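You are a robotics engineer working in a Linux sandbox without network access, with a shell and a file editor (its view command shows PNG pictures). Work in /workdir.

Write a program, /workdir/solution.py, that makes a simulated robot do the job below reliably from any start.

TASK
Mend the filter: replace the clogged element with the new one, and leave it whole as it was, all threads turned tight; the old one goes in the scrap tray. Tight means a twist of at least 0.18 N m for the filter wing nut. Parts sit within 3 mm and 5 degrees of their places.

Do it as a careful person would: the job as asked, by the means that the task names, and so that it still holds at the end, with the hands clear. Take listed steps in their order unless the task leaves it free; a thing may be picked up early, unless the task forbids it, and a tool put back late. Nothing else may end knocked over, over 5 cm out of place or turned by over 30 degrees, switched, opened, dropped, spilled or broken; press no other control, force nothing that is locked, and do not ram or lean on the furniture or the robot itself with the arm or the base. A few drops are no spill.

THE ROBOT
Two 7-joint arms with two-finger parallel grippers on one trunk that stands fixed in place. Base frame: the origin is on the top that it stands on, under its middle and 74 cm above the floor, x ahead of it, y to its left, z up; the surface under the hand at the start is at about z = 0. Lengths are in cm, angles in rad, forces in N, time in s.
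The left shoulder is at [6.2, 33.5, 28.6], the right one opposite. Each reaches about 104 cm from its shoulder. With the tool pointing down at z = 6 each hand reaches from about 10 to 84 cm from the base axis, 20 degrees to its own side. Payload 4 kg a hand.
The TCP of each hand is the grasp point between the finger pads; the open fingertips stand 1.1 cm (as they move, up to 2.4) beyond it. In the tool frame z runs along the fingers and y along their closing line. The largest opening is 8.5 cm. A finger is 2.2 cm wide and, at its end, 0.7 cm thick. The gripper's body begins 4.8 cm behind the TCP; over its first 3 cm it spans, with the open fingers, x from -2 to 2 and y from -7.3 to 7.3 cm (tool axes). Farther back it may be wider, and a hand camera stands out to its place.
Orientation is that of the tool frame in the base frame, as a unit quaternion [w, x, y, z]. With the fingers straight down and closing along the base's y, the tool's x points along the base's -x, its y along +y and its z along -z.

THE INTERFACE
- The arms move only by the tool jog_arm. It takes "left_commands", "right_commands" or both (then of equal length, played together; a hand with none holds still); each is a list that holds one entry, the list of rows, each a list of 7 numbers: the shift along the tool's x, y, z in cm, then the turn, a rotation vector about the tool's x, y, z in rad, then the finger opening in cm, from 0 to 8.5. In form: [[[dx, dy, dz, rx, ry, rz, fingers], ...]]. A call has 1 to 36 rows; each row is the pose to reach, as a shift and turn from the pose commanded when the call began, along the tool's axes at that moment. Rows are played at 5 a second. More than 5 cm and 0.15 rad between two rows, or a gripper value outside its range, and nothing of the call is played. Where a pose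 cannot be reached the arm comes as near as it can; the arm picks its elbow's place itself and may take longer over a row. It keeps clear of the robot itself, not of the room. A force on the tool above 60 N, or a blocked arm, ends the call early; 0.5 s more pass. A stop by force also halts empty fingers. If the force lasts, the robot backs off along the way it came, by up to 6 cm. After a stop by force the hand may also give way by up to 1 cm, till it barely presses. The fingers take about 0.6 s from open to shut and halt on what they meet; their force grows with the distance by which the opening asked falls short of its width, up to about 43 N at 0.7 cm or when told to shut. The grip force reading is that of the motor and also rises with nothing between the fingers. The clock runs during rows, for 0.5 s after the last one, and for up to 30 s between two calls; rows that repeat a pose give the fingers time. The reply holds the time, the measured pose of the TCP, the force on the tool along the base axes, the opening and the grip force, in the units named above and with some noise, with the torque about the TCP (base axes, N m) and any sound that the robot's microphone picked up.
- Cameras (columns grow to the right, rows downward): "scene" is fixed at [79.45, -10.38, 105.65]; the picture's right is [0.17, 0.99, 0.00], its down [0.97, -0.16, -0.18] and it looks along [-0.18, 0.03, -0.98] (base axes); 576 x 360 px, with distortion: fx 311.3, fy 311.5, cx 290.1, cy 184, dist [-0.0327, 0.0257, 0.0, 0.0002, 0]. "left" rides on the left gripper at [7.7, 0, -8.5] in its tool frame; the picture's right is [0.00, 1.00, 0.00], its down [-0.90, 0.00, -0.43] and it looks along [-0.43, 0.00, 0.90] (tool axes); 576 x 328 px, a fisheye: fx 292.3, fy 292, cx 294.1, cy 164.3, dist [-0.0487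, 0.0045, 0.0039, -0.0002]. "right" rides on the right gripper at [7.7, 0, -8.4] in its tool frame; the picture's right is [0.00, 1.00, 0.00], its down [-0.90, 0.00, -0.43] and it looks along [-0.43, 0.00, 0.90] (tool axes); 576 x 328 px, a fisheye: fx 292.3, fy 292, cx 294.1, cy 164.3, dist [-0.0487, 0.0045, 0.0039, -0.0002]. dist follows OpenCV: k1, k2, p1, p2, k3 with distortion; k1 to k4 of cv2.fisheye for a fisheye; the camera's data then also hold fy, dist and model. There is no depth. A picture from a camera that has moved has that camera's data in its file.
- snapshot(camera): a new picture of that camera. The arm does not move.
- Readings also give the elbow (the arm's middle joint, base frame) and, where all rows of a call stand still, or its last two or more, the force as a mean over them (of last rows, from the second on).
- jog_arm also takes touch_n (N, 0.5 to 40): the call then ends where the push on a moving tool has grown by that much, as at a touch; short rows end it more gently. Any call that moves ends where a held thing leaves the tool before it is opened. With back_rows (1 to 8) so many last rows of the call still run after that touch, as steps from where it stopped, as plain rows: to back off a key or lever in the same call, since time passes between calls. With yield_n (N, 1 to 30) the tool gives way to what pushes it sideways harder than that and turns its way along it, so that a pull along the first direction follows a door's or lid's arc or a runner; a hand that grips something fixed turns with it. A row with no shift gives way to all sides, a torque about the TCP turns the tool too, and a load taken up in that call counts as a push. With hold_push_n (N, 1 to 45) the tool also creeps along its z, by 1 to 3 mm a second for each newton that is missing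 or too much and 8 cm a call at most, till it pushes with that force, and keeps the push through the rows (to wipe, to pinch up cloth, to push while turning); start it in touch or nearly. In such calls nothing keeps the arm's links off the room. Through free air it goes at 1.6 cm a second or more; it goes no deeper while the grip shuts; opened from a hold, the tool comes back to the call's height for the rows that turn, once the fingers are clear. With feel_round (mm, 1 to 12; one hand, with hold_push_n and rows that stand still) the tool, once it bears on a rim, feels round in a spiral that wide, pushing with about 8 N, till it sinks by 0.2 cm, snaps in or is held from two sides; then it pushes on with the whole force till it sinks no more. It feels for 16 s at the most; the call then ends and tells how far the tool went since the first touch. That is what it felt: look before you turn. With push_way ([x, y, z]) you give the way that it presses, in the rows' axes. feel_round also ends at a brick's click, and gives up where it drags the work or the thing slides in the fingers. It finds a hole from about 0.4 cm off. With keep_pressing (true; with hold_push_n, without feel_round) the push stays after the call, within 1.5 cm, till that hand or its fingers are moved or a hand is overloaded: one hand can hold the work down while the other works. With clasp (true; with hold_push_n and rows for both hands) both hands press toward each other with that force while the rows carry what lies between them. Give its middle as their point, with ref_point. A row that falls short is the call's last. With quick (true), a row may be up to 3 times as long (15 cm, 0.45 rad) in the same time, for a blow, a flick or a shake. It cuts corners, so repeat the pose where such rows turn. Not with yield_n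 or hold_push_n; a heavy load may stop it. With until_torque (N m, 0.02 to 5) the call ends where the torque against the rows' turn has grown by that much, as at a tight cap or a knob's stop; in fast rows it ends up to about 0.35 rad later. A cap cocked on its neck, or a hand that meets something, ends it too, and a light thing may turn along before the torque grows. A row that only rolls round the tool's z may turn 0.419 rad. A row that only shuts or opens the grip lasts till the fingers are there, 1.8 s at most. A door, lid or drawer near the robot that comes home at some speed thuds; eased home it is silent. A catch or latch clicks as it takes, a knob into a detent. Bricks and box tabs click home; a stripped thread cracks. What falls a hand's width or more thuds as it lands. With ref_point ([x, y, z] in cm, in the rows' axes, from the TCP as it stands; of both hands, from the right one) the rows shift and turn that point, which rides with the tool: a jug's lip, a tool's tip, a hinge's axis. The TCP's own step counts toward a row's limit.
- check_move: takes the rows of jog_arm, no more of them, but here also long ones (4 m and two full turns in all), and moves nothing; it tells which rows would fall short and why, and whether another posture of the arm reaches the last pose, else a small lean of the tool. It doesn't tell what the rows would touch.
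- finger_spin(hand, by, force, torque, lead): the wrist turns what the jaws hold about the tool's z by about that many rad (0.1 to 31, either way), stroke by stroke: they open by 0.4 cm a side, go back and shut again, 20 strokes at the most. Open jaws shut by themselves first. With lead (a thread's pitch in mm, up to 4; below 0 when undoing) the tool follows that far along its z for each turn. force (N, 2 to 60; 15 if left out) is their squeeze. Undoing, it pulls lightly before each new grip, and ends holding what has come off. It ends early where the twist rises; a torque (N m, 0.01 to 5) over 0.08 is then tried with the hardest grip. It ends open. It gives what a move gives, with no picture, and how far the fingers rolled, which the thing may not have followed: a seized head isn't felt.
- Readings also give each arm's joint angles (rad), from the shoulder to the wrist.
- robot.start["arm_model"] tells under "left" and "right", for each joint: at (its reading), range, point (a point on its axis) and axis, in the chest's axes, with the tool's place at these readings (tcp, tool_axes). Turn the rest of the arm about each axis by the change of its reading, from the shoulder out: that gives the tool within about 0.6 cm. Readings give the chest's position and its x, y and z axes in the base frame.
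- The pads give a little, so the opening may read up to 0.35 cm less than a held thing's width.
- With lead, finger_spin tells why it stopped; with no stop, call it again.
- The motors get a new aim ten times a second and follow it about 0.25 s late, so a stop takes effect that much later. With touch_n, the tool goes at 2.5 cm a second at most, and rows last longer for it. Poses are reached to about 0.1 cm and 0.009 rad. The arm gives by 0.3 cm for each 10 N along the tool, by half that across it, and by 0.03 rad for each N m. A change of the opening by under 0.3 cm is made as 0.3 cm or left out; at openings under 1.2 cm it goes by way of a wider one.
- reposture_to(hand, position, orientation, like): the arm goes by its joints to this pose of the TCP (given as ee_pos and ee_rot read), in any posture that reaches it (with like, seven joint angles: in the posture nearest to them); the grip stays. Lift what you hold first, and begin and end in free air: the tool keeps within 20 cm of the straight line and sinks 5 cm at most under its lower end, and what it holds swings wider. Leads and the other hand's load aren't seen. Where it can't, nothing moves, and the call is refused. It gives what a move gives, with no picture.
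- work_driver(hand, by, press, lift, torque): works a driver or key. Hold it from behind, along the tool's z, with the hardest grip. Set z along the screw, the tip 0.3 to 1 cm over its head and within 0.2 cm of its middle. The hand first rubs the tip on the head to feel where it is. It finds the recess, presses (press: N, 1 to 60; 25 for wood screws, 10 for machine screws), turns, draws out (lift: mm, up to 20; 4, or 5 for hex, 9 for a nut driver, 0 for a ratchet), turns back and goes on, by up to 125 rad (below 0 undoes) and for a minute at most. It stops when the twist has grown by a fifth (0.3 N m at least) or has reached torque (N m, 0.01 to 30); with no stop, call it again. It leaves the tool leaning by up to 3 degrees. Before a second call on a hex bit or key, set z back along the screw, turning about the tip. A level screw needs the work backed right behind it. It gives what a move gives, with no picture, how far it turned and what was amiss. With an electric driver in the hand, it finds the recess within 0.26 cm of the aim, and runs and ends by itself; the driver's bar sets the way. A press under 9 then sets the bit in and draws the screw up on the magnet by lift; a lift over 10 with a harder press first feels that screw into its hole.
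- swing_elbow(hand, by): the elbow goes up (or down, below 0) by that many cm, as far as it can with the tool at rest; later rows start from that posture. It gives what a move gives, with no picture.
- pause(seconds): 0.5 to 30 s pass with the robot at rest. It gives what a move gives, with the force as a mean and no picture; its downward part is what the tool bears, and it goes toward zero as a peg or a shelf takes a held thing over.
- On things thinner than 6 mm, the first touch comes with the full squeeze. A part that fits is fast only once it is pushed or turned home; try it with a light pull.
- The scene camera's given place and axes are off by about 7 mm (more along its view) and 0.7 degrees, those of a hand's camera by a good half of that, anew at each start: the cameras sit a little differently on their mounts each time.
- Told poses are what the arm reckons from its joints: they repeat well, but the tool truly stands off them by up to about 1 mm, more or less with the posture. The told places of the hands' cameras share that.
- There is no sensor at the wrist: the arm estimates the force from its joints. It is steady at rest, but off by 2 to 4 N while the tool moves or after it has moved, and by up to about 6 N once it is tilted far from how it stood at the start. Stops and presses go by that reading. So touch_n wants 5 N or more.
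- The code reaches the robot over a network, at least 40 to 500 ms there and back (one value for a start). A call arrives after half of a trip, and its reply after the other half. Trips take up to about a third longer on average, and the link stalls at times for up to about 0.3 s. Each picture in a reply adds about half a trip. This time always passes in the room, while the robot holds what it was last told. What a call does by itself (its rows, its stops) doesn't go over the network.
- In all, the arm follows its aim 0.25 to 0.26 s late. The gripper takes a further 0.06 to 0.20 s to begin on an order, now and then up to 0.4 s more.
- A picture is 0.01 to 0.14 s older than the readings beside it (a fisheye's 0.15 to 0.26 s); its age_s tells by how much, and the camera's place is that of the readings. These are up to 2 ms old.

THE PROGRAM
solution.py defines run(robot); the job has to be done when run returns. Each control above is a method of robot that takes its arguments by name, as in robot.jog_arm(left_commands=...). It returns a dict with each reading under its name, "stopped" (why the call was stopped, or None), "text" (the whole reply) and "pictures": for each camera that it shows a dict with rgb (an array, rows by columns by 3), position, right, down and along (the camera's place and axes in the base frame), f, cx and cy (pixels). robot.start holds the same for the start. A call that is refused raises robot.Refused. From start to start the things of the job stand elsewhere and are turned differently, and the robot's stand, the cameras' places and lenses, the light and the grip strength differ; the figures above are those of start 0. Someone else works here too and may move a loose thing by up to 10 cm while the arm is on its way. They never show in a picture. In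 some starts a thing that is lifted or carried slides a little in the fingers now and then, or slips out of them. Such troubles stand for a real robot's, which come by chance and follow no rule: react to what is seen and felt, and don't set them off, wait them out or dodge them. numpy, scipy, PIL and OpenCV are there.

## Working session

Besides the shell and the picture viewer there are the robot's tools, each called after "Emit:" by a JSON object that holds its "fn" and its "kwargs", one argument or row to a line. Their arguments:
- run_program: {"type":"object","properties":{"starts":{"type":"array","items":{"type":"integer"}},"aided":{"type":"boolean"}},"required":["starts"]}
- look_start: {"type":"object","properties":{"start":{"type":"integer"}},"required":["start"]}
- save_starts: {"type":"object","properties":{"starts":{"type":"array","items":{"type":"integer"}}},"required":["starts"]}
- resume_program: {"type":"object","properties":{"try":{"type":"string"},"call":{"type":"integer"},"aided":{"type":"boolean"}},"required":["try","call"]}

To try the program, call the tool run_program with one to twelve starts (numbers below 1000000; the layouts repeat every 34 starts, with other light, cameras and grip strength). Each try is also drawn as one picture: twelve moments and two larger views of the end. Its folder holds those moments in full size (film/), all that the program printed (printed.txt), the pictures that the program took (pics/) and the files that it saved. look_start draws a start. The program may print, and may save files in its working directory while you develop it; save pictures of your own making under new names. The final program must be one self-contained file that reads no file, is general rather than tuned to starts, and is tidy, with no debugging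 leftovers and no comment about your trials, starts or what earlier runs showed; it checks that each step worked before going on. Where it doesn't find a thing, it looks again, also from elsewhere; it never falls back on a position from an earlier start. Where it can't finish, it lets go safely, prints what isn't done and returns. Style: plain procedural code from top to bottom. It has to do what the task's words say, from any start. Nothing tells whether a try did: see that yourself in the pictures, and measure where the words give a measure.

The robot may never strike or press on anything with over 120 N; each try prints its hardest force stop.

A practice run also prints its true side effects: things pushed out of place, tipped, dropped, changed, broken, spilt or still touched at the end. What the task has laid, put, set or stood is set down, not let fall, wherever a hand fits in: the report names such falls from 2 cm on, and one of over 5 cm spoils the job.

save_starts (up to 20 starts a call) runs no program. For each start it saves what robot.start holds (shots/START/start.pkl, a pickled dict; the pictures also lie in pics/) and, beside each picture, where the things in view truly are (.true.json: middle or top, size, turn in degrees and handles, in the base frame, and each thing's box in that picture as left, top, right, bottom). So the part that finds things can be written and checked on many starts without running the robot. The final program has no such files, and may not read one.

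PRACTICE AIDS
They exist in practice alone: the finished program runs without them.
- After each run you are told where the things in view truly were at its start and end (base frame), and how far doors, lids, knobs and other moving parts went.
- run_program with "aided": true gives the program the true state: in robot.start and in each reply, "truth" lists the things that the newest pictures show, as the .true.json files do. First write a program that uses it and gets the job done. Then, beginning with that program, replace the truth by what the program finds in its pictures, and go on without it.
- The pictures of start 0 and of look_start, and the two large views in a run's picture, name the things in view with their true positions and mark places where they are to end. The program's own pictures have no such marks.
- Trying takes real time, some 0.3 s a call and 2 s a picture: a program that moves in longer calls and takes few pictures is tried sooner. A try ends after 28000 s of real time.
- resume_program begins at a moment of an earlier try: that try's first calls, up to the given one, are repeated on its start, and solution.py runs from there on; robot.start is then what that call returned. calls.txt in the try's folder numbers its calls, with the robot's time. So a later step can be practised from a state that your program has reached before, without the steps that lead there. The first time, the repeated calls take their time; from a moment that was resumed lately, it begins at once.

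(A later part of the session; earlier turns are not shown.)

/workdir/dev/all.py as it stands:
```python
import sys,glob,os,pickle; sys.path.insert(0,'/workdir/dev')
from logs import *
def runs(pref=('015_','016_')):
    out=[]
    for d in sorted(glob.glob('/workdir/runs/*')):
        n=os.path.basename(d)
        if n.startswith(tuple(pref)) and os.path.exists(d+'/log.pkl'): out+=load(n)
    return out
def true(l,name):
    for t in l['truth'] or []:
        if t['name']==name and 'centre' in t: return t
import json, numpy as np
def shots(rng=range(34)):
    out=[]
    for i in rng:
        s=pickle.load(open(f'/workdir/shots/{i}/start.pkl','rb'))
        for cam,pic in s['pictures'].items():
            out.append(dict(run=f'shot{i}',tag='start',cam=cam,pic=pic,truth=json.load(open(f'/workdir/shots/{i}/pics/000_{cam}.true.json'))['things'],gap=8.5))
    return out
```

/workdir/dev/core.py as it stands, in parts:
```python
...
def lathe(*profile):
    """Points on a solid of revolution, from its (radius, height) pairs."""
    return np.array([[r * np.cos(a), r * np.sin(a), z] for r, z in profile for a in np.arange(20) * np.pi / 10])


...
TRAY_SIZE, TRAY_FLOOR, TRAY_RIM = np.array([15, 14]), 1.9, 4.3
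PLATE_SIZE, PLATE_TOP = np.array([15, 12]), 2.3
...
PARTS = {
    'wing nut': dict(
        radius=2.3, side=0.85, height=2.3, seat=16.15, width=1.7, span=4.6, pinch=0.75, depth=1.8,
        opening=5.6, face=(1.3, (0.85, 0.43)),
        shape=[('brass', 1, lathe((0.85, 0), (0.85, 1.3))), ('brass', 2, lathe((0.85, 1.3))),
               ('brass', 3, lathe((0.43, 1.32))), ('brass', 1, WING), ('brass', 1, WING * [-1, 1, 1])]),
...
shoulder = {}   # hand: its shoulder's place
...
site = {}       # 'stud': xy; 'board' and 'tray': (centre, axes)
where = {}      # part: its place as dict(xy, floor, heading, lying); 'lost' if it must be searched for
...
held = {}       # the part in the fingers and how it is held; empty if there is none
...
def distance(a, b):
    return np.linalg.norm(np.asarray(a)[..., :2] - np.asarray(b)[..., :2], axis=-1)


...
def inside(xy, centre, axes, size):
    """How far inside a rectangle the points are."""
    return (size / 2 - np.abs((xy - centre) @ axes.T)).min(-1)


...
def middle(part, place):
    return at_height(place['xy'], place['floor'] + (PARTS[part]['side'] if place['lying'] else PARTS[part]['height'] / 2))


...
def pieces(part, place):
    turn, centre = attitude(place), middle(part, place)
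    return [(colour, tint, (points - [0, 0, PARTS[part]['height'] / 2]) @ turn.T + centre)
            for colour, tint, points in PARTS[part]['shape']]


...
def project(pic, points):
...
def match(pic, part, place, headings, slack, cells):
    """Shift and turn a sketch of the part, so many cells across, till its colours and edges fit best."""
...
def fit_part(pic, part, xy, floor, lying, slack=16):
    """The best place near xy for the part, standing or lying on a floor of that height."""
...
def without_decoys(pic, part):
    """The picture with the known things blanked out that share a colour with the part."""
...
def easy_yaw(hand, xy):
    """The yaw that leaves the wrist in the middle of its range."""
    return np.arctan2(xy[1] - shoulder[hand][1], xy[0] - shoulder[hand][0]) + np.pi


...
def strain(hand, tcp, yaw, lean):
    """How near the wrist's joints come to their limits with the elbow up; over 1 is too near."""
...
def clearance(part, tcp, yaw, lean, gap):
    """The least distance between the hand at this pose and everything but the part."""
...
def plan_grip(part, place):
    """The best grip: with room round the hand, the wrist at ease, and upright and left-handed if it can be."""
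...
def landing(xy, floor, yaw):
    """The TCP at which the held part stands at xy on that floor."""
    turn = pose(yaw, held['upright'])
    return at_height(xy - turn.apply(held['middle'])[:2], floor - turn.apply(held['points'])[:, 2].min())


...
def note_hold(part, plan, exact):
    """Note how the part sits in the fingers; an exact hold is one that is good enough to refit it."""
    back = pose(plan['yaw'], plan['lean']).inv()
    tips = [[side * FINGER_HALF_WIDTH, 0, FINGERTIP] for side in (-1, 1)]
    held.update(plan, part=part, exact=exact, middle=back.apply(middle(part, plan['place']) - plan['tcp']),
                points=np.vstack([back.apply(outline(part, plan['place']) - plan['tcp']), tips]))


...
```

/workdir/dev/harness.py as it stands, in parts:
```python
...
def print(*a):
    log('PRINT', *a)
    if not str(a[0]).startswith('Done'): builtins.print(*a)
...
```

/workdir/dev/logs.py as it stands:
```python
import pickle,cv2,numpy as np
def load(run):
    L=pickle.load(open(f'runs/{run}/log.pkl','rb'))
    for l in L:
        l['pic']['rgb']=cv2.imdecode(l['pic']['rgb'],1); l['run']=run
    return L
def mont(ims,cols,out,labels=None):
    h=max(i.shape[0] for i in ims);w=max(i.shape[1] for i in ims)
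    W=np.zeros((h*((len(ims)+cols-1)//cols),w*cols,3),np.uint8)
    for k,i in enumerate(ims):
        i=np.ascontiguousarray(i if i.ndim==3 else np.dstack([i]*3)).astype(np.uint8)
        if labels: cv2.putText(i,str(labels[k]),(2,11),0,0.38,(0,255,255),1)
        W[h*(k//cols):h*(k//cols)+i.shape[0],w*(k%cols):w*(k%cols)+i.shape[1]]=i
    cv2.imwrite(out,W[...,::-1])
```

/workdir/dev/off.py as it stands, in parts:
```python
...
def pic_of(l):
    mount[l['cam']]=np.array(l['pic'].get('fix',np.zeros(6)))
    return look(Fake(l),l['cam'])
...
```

```bash
cd /workdir; cat > /tmp/a.py <<'E'
import sys; sys.path.insert(0,'dev')
from logs import *
L=load('019_start10')
for i,l in enumerate(L[:46]):
    T={t['name']:t for t in l['truth'] or []}
    print(i,round(l['t']),l['tag'][-28:],[(k[-8:],T[k]['centre'],T[k].get('tilt')) for k in T if 'base' in k or 'canister' in k or 'oil' in k])
print([ (t['name'],list(t)) for t in L[0]['truth']])
E
python3 /tmp/a.py | sed -n '14,50p' | cut -c1-600; tail -5 runs/019_start10/printed.txt
```

```text
13 79 survey/calibrate [('canister', [52.0, -0.4, 10.5], 0), ('ter base', [52.0, -0.4, 8.9], 0), ('ts board', [49.9, -2.5, 1.1], 0), (' leaflet', [32.7, -31.4, 13.3], 0)]
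14 82 survey/calibrate [('canister', [52.0, -0.4, 10.5], 0), ('ter base', [52.0, -0.4, 8.9], 0), ('ts board', [49.9, -2.5, 1.1], 0), (' leaflet', [32.7, -31.4, 13.3], 0)]
15 100 ar/set_aside/take/close_look [('canister', [52.0, -0.4, 10.5], 0), ('ter base', [52.0, -0.4, 8.9], 0), ('ts board', [49.9, -2.5, 1.1], 0), (' leaflet', [32.7, -31.4, 13.3], 0)]
16 112 bring_near/set_aside/refresh [('canister', [52.0, -0.4, 10.5], 0), ('ter base', [52.0, -0.4, 8.9], 0), ('ts board', [49.9, -2.5, 1.1], 0), (' leaflet', [32.7, -31.4, 13.3], 0)]
17 154 undo_nut/grip_nut [('canister', [52.0, -0.4, 10.9], 3), ('ter base', [52.1, -0.5, 9.2], 3), ('ts board', [49.9, -2.5, 1.1], 0), (' leaflet', [32.7, -31.4, 13.3], 0)]
18 297 set_aside/refresh [('canister', [52.1, -0.5, 10.9], 3), ('ter base', [52.2, -0.6, 9.2], 3), ('ts board', [49.9, -2.5, 1.1], 0), (' leaflet', [32.7, -31.4, 13.3], 0)]
19 309 set_aside/lower [('canister', [52.1, -0.5, 10.9], 3), ('ter base', [52.2, -0.6, 9.2], 3), ('ts board', [49.9, -2.5, 1.1], 0), (' leaflet', [32.7, -31.4, 13.3], 0)]
20 331 _aside/take/search/look_down [('canister', [52.1, -0.5, 10.9], 3), ('ter base', [52.2, -0.6, 9.2], 3), ('ts board', [49.9, -2.5, 1.1], 0), (' leaflet', [32.7, -31.4, 13.3], 0)]
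21 337 set_aside/take/close_look [('canister', [52.1, -0.5, 10.9], 3), ('ter base', [52.2, -0.6, 9.2], 3), ('ts board', [49.9, -2.5, 1.1], 0), (' leaflet', [32.7, -31.4, 13.3], 0)]
22 346 _aside/take/grip/centre_grip [('canister', [52.1, -0.5, 10.9], 3), ('ter base', [52.2, -0.6, 9.2], 3), ('ts board', [49.9, -2.5, 1.1], 0), (' leaflet', [32.7, -31.4, 13.3], 0)]
23 348 set_aside/refresh [('canister', [52.1, -0.5, 10.9], 3), ('ter base', [52.2, -0.6, 9.2], 3), ('ts board', [49.9, -2.5, 1.1], 0), (' leaflet', [32.7, -31.4, 13.3], 0)]
24 371 set_aside/take/close_look [('canister', [52.1, -0.5, 10.9], 3), ('ter base', [52.2, -0.6, 9.2], 3), ('ts board', [49.9, -2.5, 1.1], 0), (' leaflet', [32.7, -31.4, 13.3], 0)]
25 381 set_aside/refresh [('canister', [52.1, -0.4, 13.2], 3), ('ter base', [52.2, -0.6, 9.2], 3), ('ts board', [49.9, -2.5, 1.1], 0), (' leaflet', [32.7, -31.4, 13.3], 0)]
26 402 set_aside/take/close_look [('canister', [43.7, -8.8, 6.5], 0), ('ter base', [52.2, -0.6, 9.2], 3), ('ts board', [49.9, -2.5, 1.1], 0), (' leaflet', [32.7, -31.4, 13.3], 0)]
27 414 set_aside/refresh [('canister', [43.7, -8.8, 6.5], 0), ('ter base', [52.2, -0.6, 9.2], 3), ('ts board', [49.9, -2.5, 1.1], 0), (' leaflet', [32.7, -31.4, 13.3], 0)]
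28 438 scrap/find_tray/look_down [('canister', [43.7, -8.8, 6.5], 0), (' leaflet', [32.7, -31.4, 13.3], 0), ('ter base', [52.2, -0.6, 9.2], 3), ('ts board', [49.9, -2.5, 1.1], 0)]
29 444 take_exactly/take/close_look [('canister', [43.7, -8.8, 6.5], 0), ('ter base', [52.2, -0.6, 9.2], 3), ('ts board', [49.9, -2.5, 1.1], 0), (' leaflet', [32.7, -31.4, 13.3], 0)]
30 479 scrap/find_tray/look_down [('canister', [43.7, -8.8, 6.5], 0), (' leaflet', [32.7, -31.4, 13.3], 0), ('ter base', [52.2, -0.6, 9.2], 3), ('ts board', [49.9, -2.5, 1.1], 0)]
31 484 take_exactly/take/close_look [('canister', [43.7, -8.8, 6.5], 0), ('ter base', [52.2, -0.6, 9.2], 3), ('ts board', [49.9, -2.5, 1.1], 0), (' leaflet', [32.7, -31.4, 13.3], 0)]
32 494 xactly/take/grip/centre_grip [('canister', [43.7, -8.8, 6.5], 0), ('ter base', [52.2, -0.6, 9.2], 3), ('ts board', [49.9, -2.5, 1.1], 0), (' leaflet', [32.7, -31.4, 13.3], 0)]
33 518 refit [('canister', [43.7, -8.8, 6.5], 0), ('ter base', [52.2, -0.6, 9.2], 3), ('ts board', [49.9, -2.5, 1.1], 0), (' leaflet', [32.7, -31.4, 13.3], 0)]
34 523 take_exactly/take/close_look [('canister', [43.7, -8.8, 6.5], 0), ('ts board', [49.9, -2.5, 1.1], 0), ('ter base', [52.2, -0.6, 9.2], 3), (' leaflet', [32.7, -31.4, 13.3], 0)]
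35 556 take_exactly/take/close_look [('canister', [43.7, -8.8, 6.5], 0), ('ter base', [52.2, -0.6, 9.2], 3), ('ts board', [49.9, -2.5, 1.1], 0), (' leaflet', [32.7, -31.4, 13.3], 0)]
36 565 xactly/take/grip/centre_grip [('canister', [43.7, -8.8, 6.5], 0), ('ts board', [49.9, -2.5, 1.1], 0), ('ter base', [52.2, -0.6, 9.2], 3), (' leaflet', [32.7, -31.4, 13.3], 0)]
37 582 refit/lower [('canister', [37.8, 21.7, 5.3], 90), ('ter base', [52.2, -0.6, 9.2], 3), ('ts board', [49.9, -2.5, 1.1], 0), (' leaflet', [32.7, -31.4, 13.3], 0)]
38 602 xactly/take/search/look_down [('canister', [37.8, 21.7, 5.3], 90), (' leaflet', [32.7, -31.4, 13.3], 0), ('ter base', [52.2, -0.6, 9.2], 3), ('ts board', [49.9, -2.5, 1.1], 0)]
39 622 take_exactly/take/close_look [('canister', [37.8, 21.7, 5.3], 90), ('ter base', [52.2, -0.6, 9.2], 3), ('ts board', [49.9, -2.5, 1.1], 0)]
40 642 take_exactly/take/close_look [('canister', [37.8, 21.7, 5.3], 90), ('ter base', [52.2, -0.6, 9.2], 3), ('ts board', [49.9, -2.5, 1.1], 0), (' leaflet', [32.7, -31.4, 13.3], 0)]
41 663 take_exactly/take/close_look [('canister', [37.8, 21.7, 5.3], 90), ('ter base', [52.2, -0.6, 9.2], 3), ('ts board', [49.9, -2.5, 1.1], 0)]
42 683 take_exactly/take/close_look [('canister', [37.8, 21.7, 5.3], 90), ('ter base', [52.2, -0.6, 9.2], 3), ('ts board', [49.9, -2.5, 1.1], 0), (' leaflet', [32.7, -31.4, 13.3], 0)]
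43 704 take_exactly/take/close_look [('canister', [37.8, 21.7, 5.3], 90), ('ter base', [52.2, -0.6, 9.2], 3), ('ts board', [49.9, -2.5, 1.1], 0)]
44 724 take_exactly/take/close_look [('canister', [37.8, 21.7, 5.3], 90), ('ter base', [52.2, -0.6, 9.2], 3), ('ts board', [49.9, -2.5, 1.1], 0), (' leaflet', [32.7, -31.4, 13.3], 0)]
45 745 take_exactly/take/close_look [('canister', [37.8, 21.7, 5.3], 90), ('ter base', [52.2, -0.6, 9.2], 3), ('ts board', [49.9, -2.5, 1.1], 0)]
[('new element', ['name', 'centre', 'size', 'yaw', 'tilt', 'foot_top_z']), ('filter canister', ['name', 'centre', 'size', 'yaw', 'tilt', 'foot_top_z']), ('filter wing nut', ['name', 'centre', 'size', 'yaw', 'tilt', 'foot_top_z']), ('scrap tray', ['name', 'top', 'size', 'yaw']), ('oil filter leaflet', ['name', 'centre', 'size', 'yaw', 'tilt', 'foot_top_z'])]
Trouble: the canister could not be picked up.
Trouble: the canister could not be picked up.
Not done: refit the canister
Not done: start the wing nut on its thread
Not done: tighten the wing nut
```

```bash
cd /workdir; sed -n 33,48p runs/019_start10/out.txt | cut -c1-250; awk '{print}' runs/019_start10/calls.txt | sed -n 28,62p | cut -c1-200; cat > /tmp/a.py <<'E'
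import sys; sys.path.insert(0,'dev')
from logs import *
L=load('019_start10')
mont([L[i]['pic']['rgb'] for i in (14,17,16,18,38,40)],2,'/tmp/m.png',[14,17,16,18,38,40])
E
python3 /tmp/a.py
```

```text
  81.5 plan_grip (new element {xy=(62.22 -15.92) floor=1.50 lying=False heading=0.00 score=0.54 edges=0.43}) -> {cost=-0.05 hand=right tcp=(62.22 -15.92 7.80) yaw=3.45 lean=0 upright=0 gap=7.80 width=5.25} TRUE (62.40 -16.10 4.60) 1.90 0
 100.3   pic 15 right bring_near/set_aside/take/close_look (62.18 -15.90 12.68) q (0.45 0.82 0.30 1.23 -0.24 1.13 0.18)
 100.3 spot (pic new element (62.22 -15.92) 4.68) -> {xy=(62.28 -16.15) floor=1.50 lying=False heading=0.00 score=0.66 edges=0.54} TRUE (62.40 -16.10 4.60) 1.90 0
 100.3 face_centre (pic new element (62.28 -16.15) 1.50) -> (62.35 -16.16 7.70) TRUE (62.40 -16.10 4.60) 1.90 0
 100.3 plan_grip (new element {xy=(62.35 -16.16) floor=1.50 lying=False heading=0.00 score=0.66 edges=0.54}) -> {cost=-0.05 hand=right tcp=(62.35 -16.16 7.80) yaw=3.44 lean=0 upright=0 gap=7.80 width=5.25} TRUE (62.40 -16.10 4.60) 1.90 0
 108.2 descend (right (62.35 -16.16 7.80)) -> 0.01
 110.3 fingers (right 0) -> 5.41
 112.2 grip (new element {xy=(62.35 -16.16) floor=1.50 lying=False heading=0.00 score=0.66 edges=0.54}) -> True TRUE (62.30 -16.10 7.10) 1.92 0
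 112.2   pic 16 scene bring_near/set_aside/refresh (44.08 46.05 34.97) q (-0.19 0.22 0.18 1.48 -0.04 1.46 0.06)
 112.2 free_spot () -> ((38.81 21.78) 4.18)
 125.1   !! jog_arm right (stopped in row 13 (right hand): the force on the tool changed by as much as was asked; the commanded pose now lies on the row's line, as far along as ) (38.78 21.80 7.97) F (-0.30 -0.10 1.30) q (1.08 0.99 0.13 1.00 -0.12 1.
 128.6 descend (right (38.81 21.78 7.80) 1) -> 0.17
 130.3 fingers (right 7.80) -> 7.80
 133.0 PRINT Done: bring the new element within reach
 153.6   pic 17 left undo_nut/grip_nut (51.97 -0.31 21.97) q (0.53 0.69 -0.19 1.15 0.13 1.31 -0.07)
 160.7 descend (left (51.98 -0.33 18.10)) -> -0.01
28 63.3 s snapshot
29 64.8 s jog_arm
30 65.0 s snapshot
31 68.9 s jog_arm
32 69.2 s snapshot
33 71.1 s jog_arm
34 71.3 s snapshot
35 75.2 s jog_arm
36 75.5 s snapshot
37 79.3 s jog_arm
38 79.6 s snapshot
39 81.5 s jog_arm
40 81.7 s snapshot
41 85.4 s jog_arm
42 91.1 s jog_arm
43 92.2 s jog_arm
44 97.0 s jog_arm
45 100.3 s jog_arm
46 100.6 s snapshot
47 102.7 s jog_arm
48 105.3 s jog_arm
49 108.2 s jog_arm
50 110.3 s jog_arm
51 112.2 s jog_arm
52 112.4 s snapshot
53 115.3 s jog_arm
54 120.8 s jog_arm
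55 123.2 s jog_arm
56 125.1 s jog_arm
57 128.6 s jog_arm
58 130.3 s jog_arm
59 133.0 s jog_arm
60 136.0 s jog_arm
61 140.2 s jog_arm
62 144.3 s jog_arm
```

View /tmp/m.png

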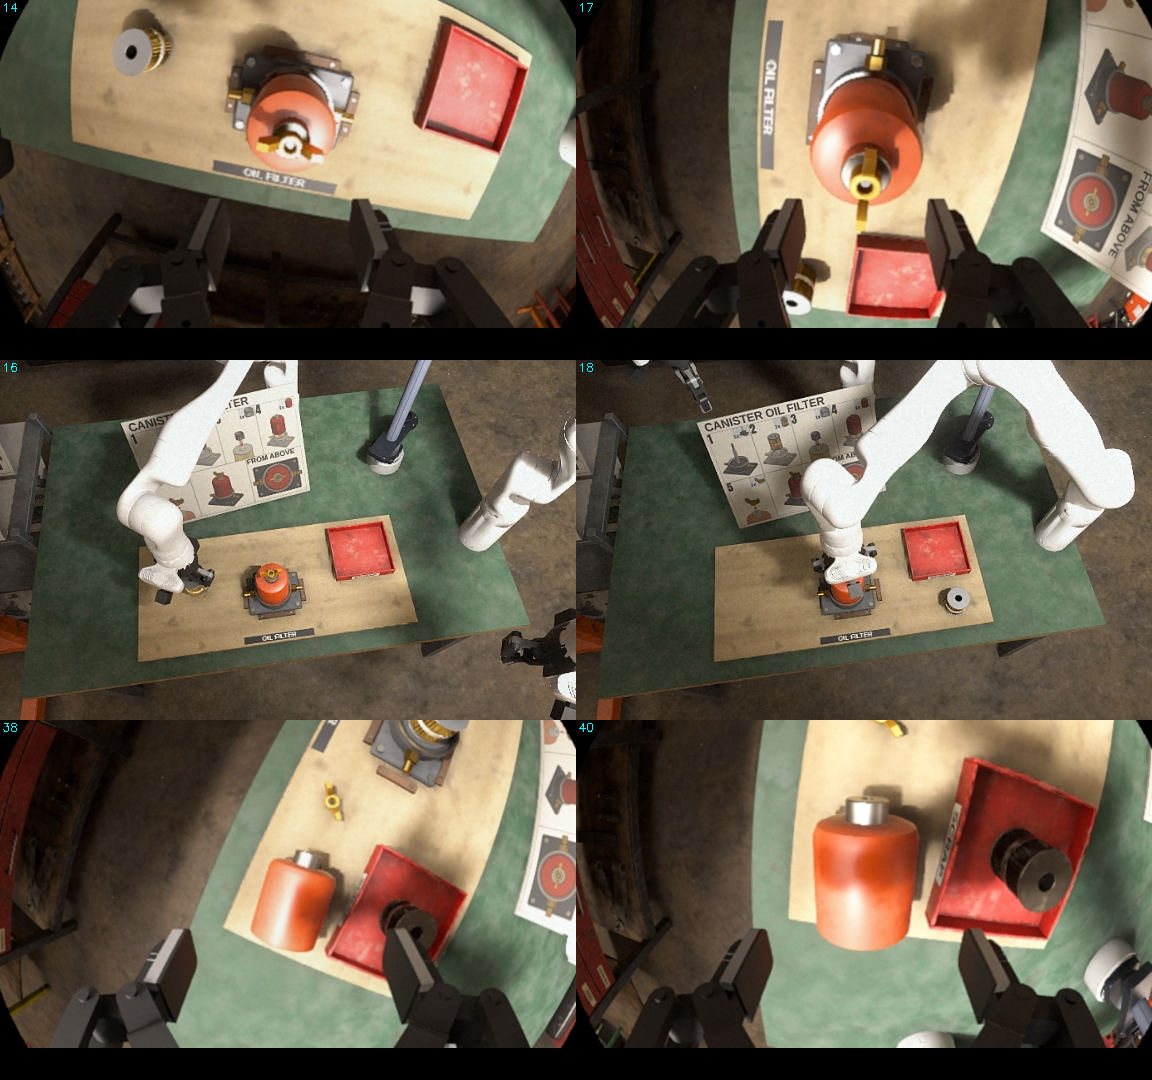

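```bash
cd /workdir; cat > /tmp/a.py <<'E'
import sys; sys.path.insert(0,'dev')
from off import *
from logs import *
L=load('019_start10')
ims=[]
for i in (38,40,39):
    l=L[i]; pic=pic_of(l); site.update(l['site']); where.clear(); where.update(l['where'])
    p2=without_decoys(pic,'canister')
    for xy,h in (((37.94,21.56),5.67),((36.0,23.1),2.45)):
        r=match(p2,'canister',dict(xy=np.array(xy),floor=1.5,lying=True),[h],6,56); print(i,h,r)
    ims+= [pic['rgb'], np.dstack([pic['orange'],pic['steel'],pic['red']])*255]
mont(ims,2,'/tmp/m.png')
E
python3 /tmp/a.py
```

```text
38 5.67 {'xy': array([37.94, 21.78]), 'floor': 1.5, 'lying': True, 'heading': 5.67, 'score': np.float32(0.47086942), 'edges': np.float32(0.3852309)}
38 2.45 {'xy': array([36. , 23.1]), 'floor': 1.5, 'lying': True, 'heading': 2.45, 'score': np.float32(0.52397376), 'edges': np.float32(0.47598246)}
40 5.67 {'xy': array([37.94, 21.78]), 'floor': 1.5, 'lying': True, 'heading': 5.67, 'score': np.float32(0.5049924), 'edges': np.float32(0.4020153)}
40 2.45 {'xy': array([36. , 23.1]), 'floor': 1.5, 'lying': True, 'heading': 2.45, 'score': np.float32(0.54317784), 'edges': np.float32(0.44813687)}
39 5.67 {'xy': array([37.94, 21.56]), 'floor': 1.5, 'lying': True, 'heading': 5.67, 'score': np.float32(0.7195443), 'edges': np.float32(0.5868707)}
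39 2.45 {'xy': array([36.22, 23.1 ]), 'floor': 1.5, 'lying': True, 'heading': 2.45, 'score': np.float32(0.6593689), 'edges': np.float32(0.5153506)}
```

View /tmp/m.png

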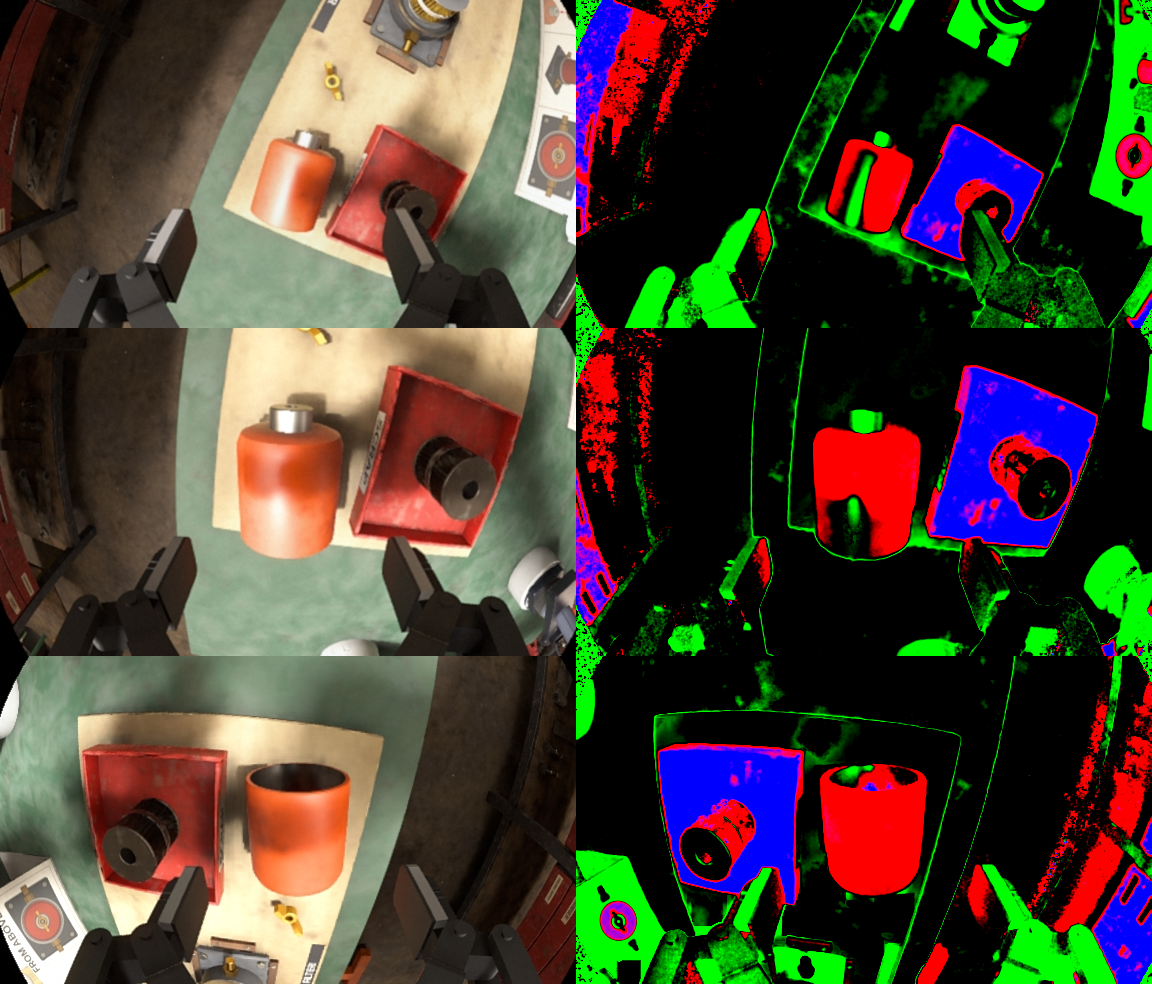

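```bash
cd /workdir; cat > /tmp/a.py <<'E'
import sys; sys.path.insert(0,'dev')
from off import *
from logs import *
L=load('019_start10')
ims=[]
for i in (38,40,39):
    l=L[i]; pic=pic_of(l); site.update(l['site']); where.clear(); where.update(l['where'])
    pl=dict(xy=np.array([37.8,21.7]),floor=1.5,lying=True,heading=5.67)
    c=project(pic,middle('canister',pl)).astype(int)
    im=cv2.resize(pic['rgb'],None,fx=3,fy=3,interpolation=cv2.INTER_CUBIC)
    for col,t,p in pieces('canister',pl):
        cv2.polylines(im,[cv2.convexHull(np.int32(project(pic,p)*3+1))],True,(0,255,255),1)
    ims.append(im[max(0,3*c[1]-300):3*c[1]+250,3*c[0]-220:3*c[0]+220])
mont(ims,3,'/tmp/m.png')
E
python3 /tmp/a.py
```

```text
(no output)
```

View /tmp/m.png

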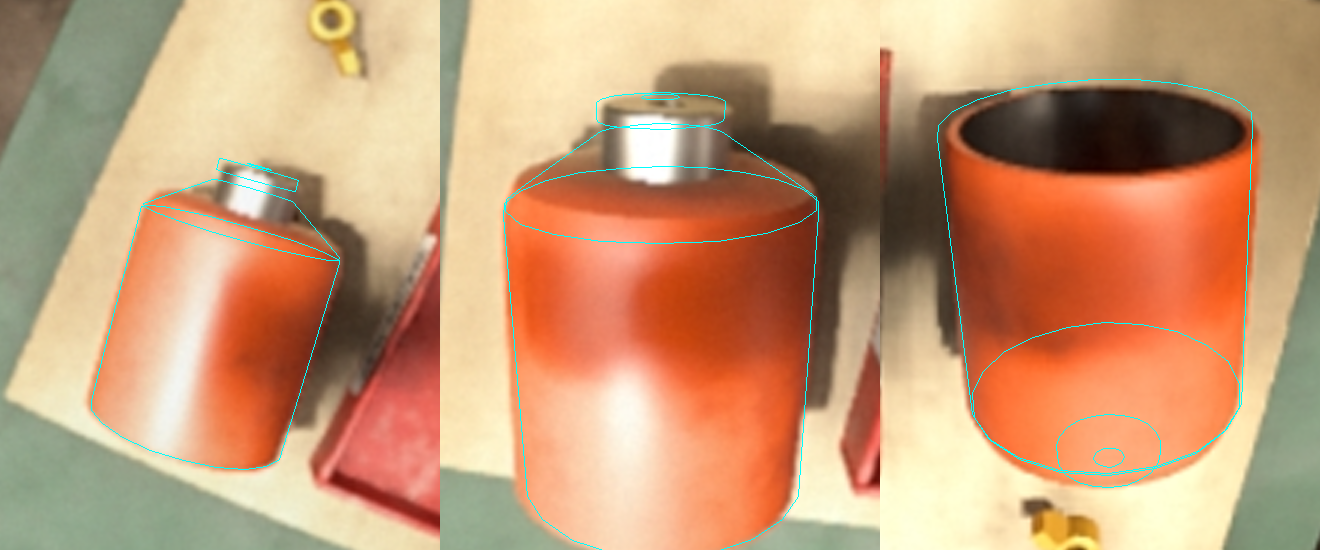

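```bash
cd /workdir; ls -t dev | head -40; cat dev/all.py; wc -l dev/t_*.py 2>/dev/null
```

```text
faults.py
core.py
harness.py
core_half.py
off.py
a.png
find.py
all.py
ring.py
cam.py
logs.py
slides.py
aided2.py
aided1.py
e9.py
e8.py
e7.py
e5.py
e6.py
lib0.py
e4.py
e3.py
e2.py
mont.py
e1.py
tab.txt
sc2.png
sc1.png
sc0.png
tab.py
import sys,glob,os,pickle; sys.path.insert(0,'/workdir/dev')
from logs import *
def runs(pref=('015_','016_')):
    out=[]
    for d in sorted(glob.glob('/workdir/runs/*')):
        n=os.path.basename(d)
        if n.startswith(tuple(pref)) and os.path.exists(d+'/log.pkl'): out+=load(n)
    return out
def true(l,name):
    for t in l['truth'] or []:
        if t['name']==name and 'centre' in t: return t
import json, numpy as np
def shots(rng=range(34)):
    out=[]
    for i in rng:
        s=pickle.load(open(f'/workdir/shots/{i}/start.pkl','rb'))
        for cam,pic in s['pictures'].items():
            out.append(dict(run=f'shot{i}',tag='start',cam=cam,pic=pic,truth=json.load(open(f'/workdir/shots/{i}/pics/000_{cam}.true.json'))['things'],gap=8.5))
    return out
```

```bash
cd /workdir; cat > dev/t_can.py <<'E'
import sys; sys.path.insert(0,'dev')
from off import *
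from logs import *
import random
L=[l for l in runs(('017_','018_','019_')) if true(l,'filter canister')]
random.seed(1)
def vis(l):
    t=true(l,'filter canister'); p=pic_of(l); px=project(p,np.array(t['centre'])); h,w=p['rgb'].shape[:2]
    return 40<px[0]<w-40 and 40<px[1]<h-60 and (l['cam']=='scene' or distance(t['centre'],l['tcp'])<20)
ly=[l for l in L if true(l,'filter canister')['tilt']>80 and true(l,'filter canister')['tilt']<100]
seen=set(); LY=[]
for l in ly:
    k=(l['run'],tuple(np.round(np.array(l['tcp'])/3)),l['cam'])
    if k not in seen and vis(l): seen.add(k); LY.append(l)
st=[l for l in L if true(l,'filter canister')['tilt']<5 and abs(true(l,'filter canister')['centre'][2]-6.5)<0.3 and 'stud' in l['site']]
random.shuffle(st); ST=[l for l in st[:120] if vis(l)][:40]
SH=[l for l in shots(range(0,34,2)) if l['cam']=='scene']
models={'old':PARTS['canister']['shape'],
 'A':[('orange',1,lathe((3.8,0),(3.8,7.9),(3.4,8.4))),('steel',2,lathe((1.48,8.4),(1.48,10))),('steel',3,lathe((0.44,10.1)))],
 'B':[('dark',2,lathe((3.5,-0.1))),('orange',1,lathe((3.8,0),(3.8,7.9),(3.4,8.4))),('steel',2,lathe((1.48,8.4),(1.48,10))),('steel',3,lathe((0.44,10.1)))],
 'C':[('dark',2,lathe((3.5,-0.1))),('orange',1,lathe((3.8,0),(3.8,7.9))),('orange',3,lathe((3.8,7.9),(3.4,8.4))),('steel',2,lathe((1.48,8.4),(1.48,10))),('steel',3,lathe((0.44,10.1)))]}
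P=[(l,pic_of(l)) for l in LY]; Q=[(l,pic_of(l)) for l in ST]; R=[(l,pic_of(l)) for l in SH]
for name,m in models.items():
    PARTS['canister']['shape']=m; print(name)
    o=[]
    for l,p in P:
        t=true(l,'filter canister'); a=fit_part(p,'canister',np.array(t['centre'][:2]),t['centre'][2]-3.8,True)
        b=match(p,'canister',a,[a['heading']+np.pi],14,56); s=fit_part(p,'canister',np.array(t['centre'][:2]),1.5,False)
        o.append('%s %.1f/%.2f/%.2f/%.2f'%(l['cam'][0],distance(a['xy'],t['centre']),a['score'],b['score'],s['score']))
    print(' lying err/score/flip/stand',o)
    o=[]
    for l,p in Q:
        t=true(l,'filter canister'); s=fit_part(p,'canister',np.array(t['centre'][:2]),1.5,False); a=fit_part(p,'canister',np.array(t['centre'][:2]),1.5,True)
        o.append((distance(s['xy'],t['centre']),s['score'],s['score']-a['score']))
    o=np.array(o); print(' standing pct',np.percentile(o,[0,10,50,90,100],axis=0).T)
    o=[]
    for l,p in R:
        t=true(l,'filter canister'); s=fit_part(p,'canister',np.array(t['centre'][:2]),5.5,False); o.append((distance(s['xy'],t['centre']),s['score']))
    print(' scene',np.sort(np.array(o),0).T)
E
python3 dev/t_can.py
```

```text
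old
 lying err/score/flip/stand ['s 0.4/0.41/0.42/0.28', 'l 0.1/0.48/0.50/0.21', 'r 0.2/0.71/0.63/0.42', 'l 0.1/0.52/0.52/0.28', 'r 0.2/0.73/0.63/0.41', 'l 0.1/0.53/0.52/0.30']
 standing pct [[ 0.    0.    0.22  0.31  0.4 ]
 [ 0.17  0.5   0.68  0.72  0.76]
 [-0.06  0.09  0.18  0.25  0.31]]
 scene [[0.44 0.62 0.7  0.74 0.88 0.88 0.96 1.13 1.13 1.25 1.29 1.29 1.51 1.65 1.68 1.72 1.87]
 [0.49 0.5  0.51 0.52 0.53 0.55 0.55 0.56 0.56 0.56 0.56 0.57 0.58 0.58 0.62 0.63 0.65]]
A
 lying err/score/flip/stand ['s 0.3/0.43/0.43/0.28', 'l 2.0/0.53/0.50/0.22', 'r 0.0/0.67/0.57/0.37', 'l 0.1/0.57/0.57/0.30', 'r 0.0/0.67/0.57/0.35', 'l 0.1/0.57/0.58/0.31']
 standing pct [[ 0.    0.    0.    0.39  0.54]
 [ 0.17  0.44  0.6   0.66  0.69]
 [-0.05  0.06  0.14  0.17  0.23]]
 scene [[0.44 0.44 0.51 0.88 0.88 0.9  0.94 0.95 1.07 1.08 1.29 1.31 1.44 1.56 1.65 1.75 1.79]
 [0.47 0.47 0.49 0.49 0.5  0.51 0.52 0.52 0.52 0.54 0.54 0.55 0.55 0.56 0.6  0.61 0.65]]
B
 lying err/score/flip/stand ['s 0.3/0.43/0.40/0.28', 'l 1.6/0.52/0.49/0.22', 'r 0.2/0.71/0.57/0.37', 'l 0.1/0.57/0.54/0.30', 'r 0.2/0.70/0.56/0.35', 'l 0.1/0.57/0.55/0.31']
 standing pct [[ 0.    0.    0.    0.39  0.54]
 [ 0.17  0.44  0.6   0.66  0.69]
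 [-0.05  0.08  0.16  0.19  0.22]]
 scene [[0.44 0.44 0.51 0.88 0.88 0.9  0.94 0.95 1.07 1.08 1.29 1.31 1.44 1.56 1.65 1.75 1.79]
 [0.47 0.47 0.49 0.49 0.5  0.51 0.52 0.52 0.52 0.54 0.54 0.55 0.55 0.56 0.6  0.61 0.65]]
C
 lying err/score/flip/stand ['s 0.3/0.42/0.39/0.27', 'l 0.1/0.49/0.51/0.21', 'r 0.2/0.73/0.60/0.37', 'l 0.1/0.54/0.52/0.29', 'r 0.2/0.72/0.61/0.37', 'l 0.1/0.54/0.53/0.30']
 standing pct [[ 0.    0.    0.28  0.34  0.44]
 [ 0.16  0.43  0.59  0.65  0.68]
 [-0.08  0.07  0.15  0.2   0.23]]
 scene [[0.44 0.62 0.7  0.74 0.88 0.88 0.94 0.96 1.07 1.13 1.25 1.29 1.44 1.51 1.6  1.65 1.87]
 [0.46 0.48 0.48 0.48 0.51 0.51 0.51 0.51 0.52 0.53 0.53 0.53 0.54 0.57 0.58 0.6  0.63]]
```

```bash
cd /workdir; cat > dev/t_room.py <<'E'
import sys; sys.path.insert(0,'dev')
from off import *
from logs import *
import core
L=load('019_start20'); l=L[-1]
site.update(l['site']); where.update(l['where']); shoulder.update(left=np.array([6.2,33.5,28.6]),right=np.array([6.2,-33.5,28.6]))
print(site); print({k:v['xy'] for k,v in where.items()})
part='old element'; place=dict(xy=np.array([32.7,-7.17]),floor=1.5,lying=True,heading=2.97)
plan=plan_grip(part,place); print(plan)
centre,axes=site['board']
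spots = centre + np.array([(along, back) for along in range(-30, 31,2) for back in range(-11, 12,2)]) @ axes
room = [-inside(spots, site['stud'], axes, PLATE_SIZE), -inside(spots, *site['tray'], TRAY_SIZE) - 1]
room += [distance(spots, where[other]['xy']) - PARTS[other]['radius'] for other in where if other != part]
room=np.min(room,0)-2.68; spots=spots[room>1]
for hand in ('left','right'):
  for lean,up in ((-0.4,1.15),(-0.7,0.87),(0.4,-0.75),(0.8,-0.75)):
    p=dict(plan,hand=hand,upright=up); note_hold(part,p,False); n=[0,0,0,0]
    for xy in spots:
        for d in (0,.4,-.4,0.8,-0.8,1.3,-1.3,1.7,-1.7):
            yaw=easy_yaw(hand,xy)+d; goal=landing(xy,1.5,yaw),yaw,up
            s=strain(hand,*goal)
            if s<0.9:
                n[0]+=1; c=clearance(part,*goal,held['gap']); n[1]+=c>0.5; n[2]+= c>0.5 and abs(distance(xy,shoulder['left'])-48)<17; n[3]+=c>-0.5
    print(hand,lean,up,len(spots),n)
E
python3 dev/t_room.py
```

```text
{'stud': array([48.46, -3.87]), 'board': (array([46.46, -5.37]), array([[-0.7 ,  0.71],
       [-0.71, -0.7 ]])), 'tray': (array([25.96,  7.13]), array([[-0.7 ,  0.71],
       [-0.71, -0.7 ]]))}
{'wing nut': array([43.02, 10.92]), 'canister': array([ 40.05, -11.69]), 'spring': array([36.7 , 17.32]), 'old element': array([32.66, -7.25]), 'new element': array([57.24,  1.62])}
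{'cost': np.float64(0.3299110900636457), 'hand': 'left', 'place': {'xy': array([32.7 , -7.17]), 'floor': 1.5, 'lying': True, 'heading': 2.97}, 'tcp': array([31.97, -7.04,  4.46]), 'yaw': np.float64(-0.17159265358979248), 'lean': -0.4, 'upright': 1.15, 'gap': 7.6, 'width': 5.2}
left -0.4 1.15 134 [110, np.int64(62), np.int64(0), np.int64(70)]
left -0.7 0.87 134 [312, np.int64(250), np.int64(0), np.int64(266)]
left 0.4 -0.75 134 [80, np.int64(26), np.int64(0), np.int64(55)]
left 0.8 -0.75 134 [80, np.int64(26), np.int64(0), np.int64(55)]
right -0.4 1.15 134 [68, np.int64(48), np.int64(0), np.int64(57)]
right -0.7 0.87 134 [244, np.int64(225), np.int64(0), np.int64(234)]
right 0.4 -0.75 134 [454, np.int64(276), np.int64(11), np.int64(322)]
right 0.8 -0.75 134 [454, np.int64(276), np.int64(11), np.int64(322)]
```

```bash
cd /workdir; sed -n 169,186p runs/019_start3/out.txt | cut -c1-220; grep -h "calibrate (left" runs/019_start3/out.txt | cut -c1-200;  for d in runs/01[789]*; do grep -A1 -E "pic [0-9]+ left refit " $d/out.txt | grep "face_centre" | sed -E 's/.*face_centre \(pic (new element|canister) \(([^)]*)\) 5.50\) -> (.*) TRUE \(([^)]*)\).*/\1 | \2 | \3 | \4/' ; done
```

```text
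 566.8 plan_grip (new element {xy=(39.06 14.38) floor=1.50 lying=False heading=0.67}) -> {cost=-0.57 hand=left tcp=(39.06 14.38 7.80) yaw=2.61 lean=0 upright=0 gap=7.80 width=5.25} TRUE (39.10 14.40 4.60) -1.48 0
 572.6   pic 33 left refit/take_exactly/take/close_look (39.08 14.38 12.75) q (0.15 0.47 -0.49 1.98 0.32 0.76 -0.30)
 572.6 spot (pic new element (39.06 14.38) 4.68) -> {xy=(39.07 14.37) floor=1.50 lying=False heading=0.00 score=0.73 edges=0.61} TRUE (39.10 14.40 4.60) -1.48 0
 572.6 face_centre (pic new element (39.07 14.37) 1.50) -> (39.06 14.39 7.70) TRUE (39.10 14.40 4.60) -1.48 0
 572.6 plan_grip (new element {xy=(39.06 14.39) floor=1.50 lying=False heading=0.00 score=0.73 edges=0.61}) -> {cost=-0.57 hand=left tcp=(39.06 14.39 7.80) yaw=2.62 lean=0 upright=0 gap=7.80 width=5.25} TRUE (39.10 14.40
 580.8 descend (left (39.06 14.39 7.80)) -> 0.00
 582.4 fingers (left 0) -> 5.40
 582.4   pic 34 left refit/take_exactly/take/grip/centre_grip (39.06 14.43 7.82) q (0.20 0.56 -0.42 2.04 0.39 0.62 -0.36)
 582.4 face_centre (pic new element (39.06 14.43 7.82) 1.52) -> (39.03 14.44 7.72) TRUE (39.10 14.40 4.60) -1.48 0
 585.0 grip (new element {xy=(39.06 14.39) floor=1.50 lying=False heading=0.00 score=0.73 edges=0.61}) -> True TRUE (39.10 14.40 7.10) -1.48 0
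 597.0   !! jog_arm left (stopped in row 14 (left hand): the force on the tool changed by as much as was asked; the commanded pose now lies on the row's line, as far along as t) (44.91 -0.28 11.83) F (1.70 1.50 0.50) q (
 600.6 descend (left (44.90 -0.31 11.80) 1) -> 0.03
 602.4 fingers (left 7.80) -> 7.79
 604.8   pic 35 left refit (44.97 -0.21 21.13) q (0.39 0.62 -0.54 1.40 0.32 1.21 -0.24)
 604.8 face_centre (pic new element (44.90 -0.31) 5.50) -> (44.93 -0.21 11.70) TRUE (44.90 -0.30 8.60) -1.68 0
 604.8 PRINT Done: fit the new element
 604.8 plan_grip (spring {xy=(43.14 -14.54) floor=1.50 lying=False heading=-1.25}) -> {cost=-0.74 hand=left tcp=(43.14 -14.54 4.05) yaw=2.23 lean=0 upright=0 gap=5 width=2.40} TRUE (43.10 -14.60 2.40) 1.22 180
 610.5   pic 36 left refit/take_exactly/take/close_look (43.14 -14.50 8.96) q (0.67 0.95 -0.50 1.17 0.45 1.12 -0.27)
  84.0 calibrate (left) -> (44.90 -0.31)
new element | 56.52 -6.95 | (56.52 -7.04 11.70) | 56.50 -7.00 8.60
canister | 56.52 -6.95 | (56.58 -7.01 15.50) | 56.50 -7.00 10.50
new element | 51.99 21.50 | (52.11 21.44 11.70) | 52.10 21.40 8.60
canister | 51.99 21.50 | (52.03 21.54 15.50) | 52.10 21.50 10.50
new element | 46.98 21.48 | (46.99 21.55 11.70) | 47.00 21.50 8.60
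canister | 46.98 21.48 | (46.98 21.52 15.50) | 47.00 21.50 10.50
new element | 51.98 -0.33 | (51.89 -0.32 11.70) | 52.10 -0.50 9.00
new element | 56.55 13.01 | (56.64 13.00 11.70) | 56.60 13.00 8.60
canister | 56.55 13.01 | (56.68 12.96 15.50) | 56.60 13.00 10.50
new element | 56.56 -6.96 | (56.60 -6.95 11.70) | 56.50 -7.00 8.60
canister | 56.56 -6.96 | (56.54 -6.98 15.50) | 56.50 -7.00 10.50
new element | 52.06 21.47 | (52.03 21.53 11.70) | 52.00 21.50 8.60
canister | 52.06 21.47 | (52.02 21.50 15.50) | 52.00 21.50 10.50
new element | 44.90 -0.31 | (44.93 -0.21 11.70) | 44.90 -0.30 8.60
new element | 56.58 2.88 | (56.55 2.89 11.70) | 56.50 3.00 8.60
canister | 56.58 2.88 | (56.50 2.88 15.50) | 56.50 3.00 10.50
new element | 48.44 3.18 | (48.50 3.14 11.70) | 48.50 3.20 8.60
canister | 48.44 3.18 | (48.48 3.16 15.50) | 48.50 3.20 10.50
new element | 44.93 6.70 | (44.98 6.67 11.70) | 44.90 6.70 8.60
canister | 44.93 6.70 | (44.97 6.64 15.50) | 44.90 6.70 10.50
```

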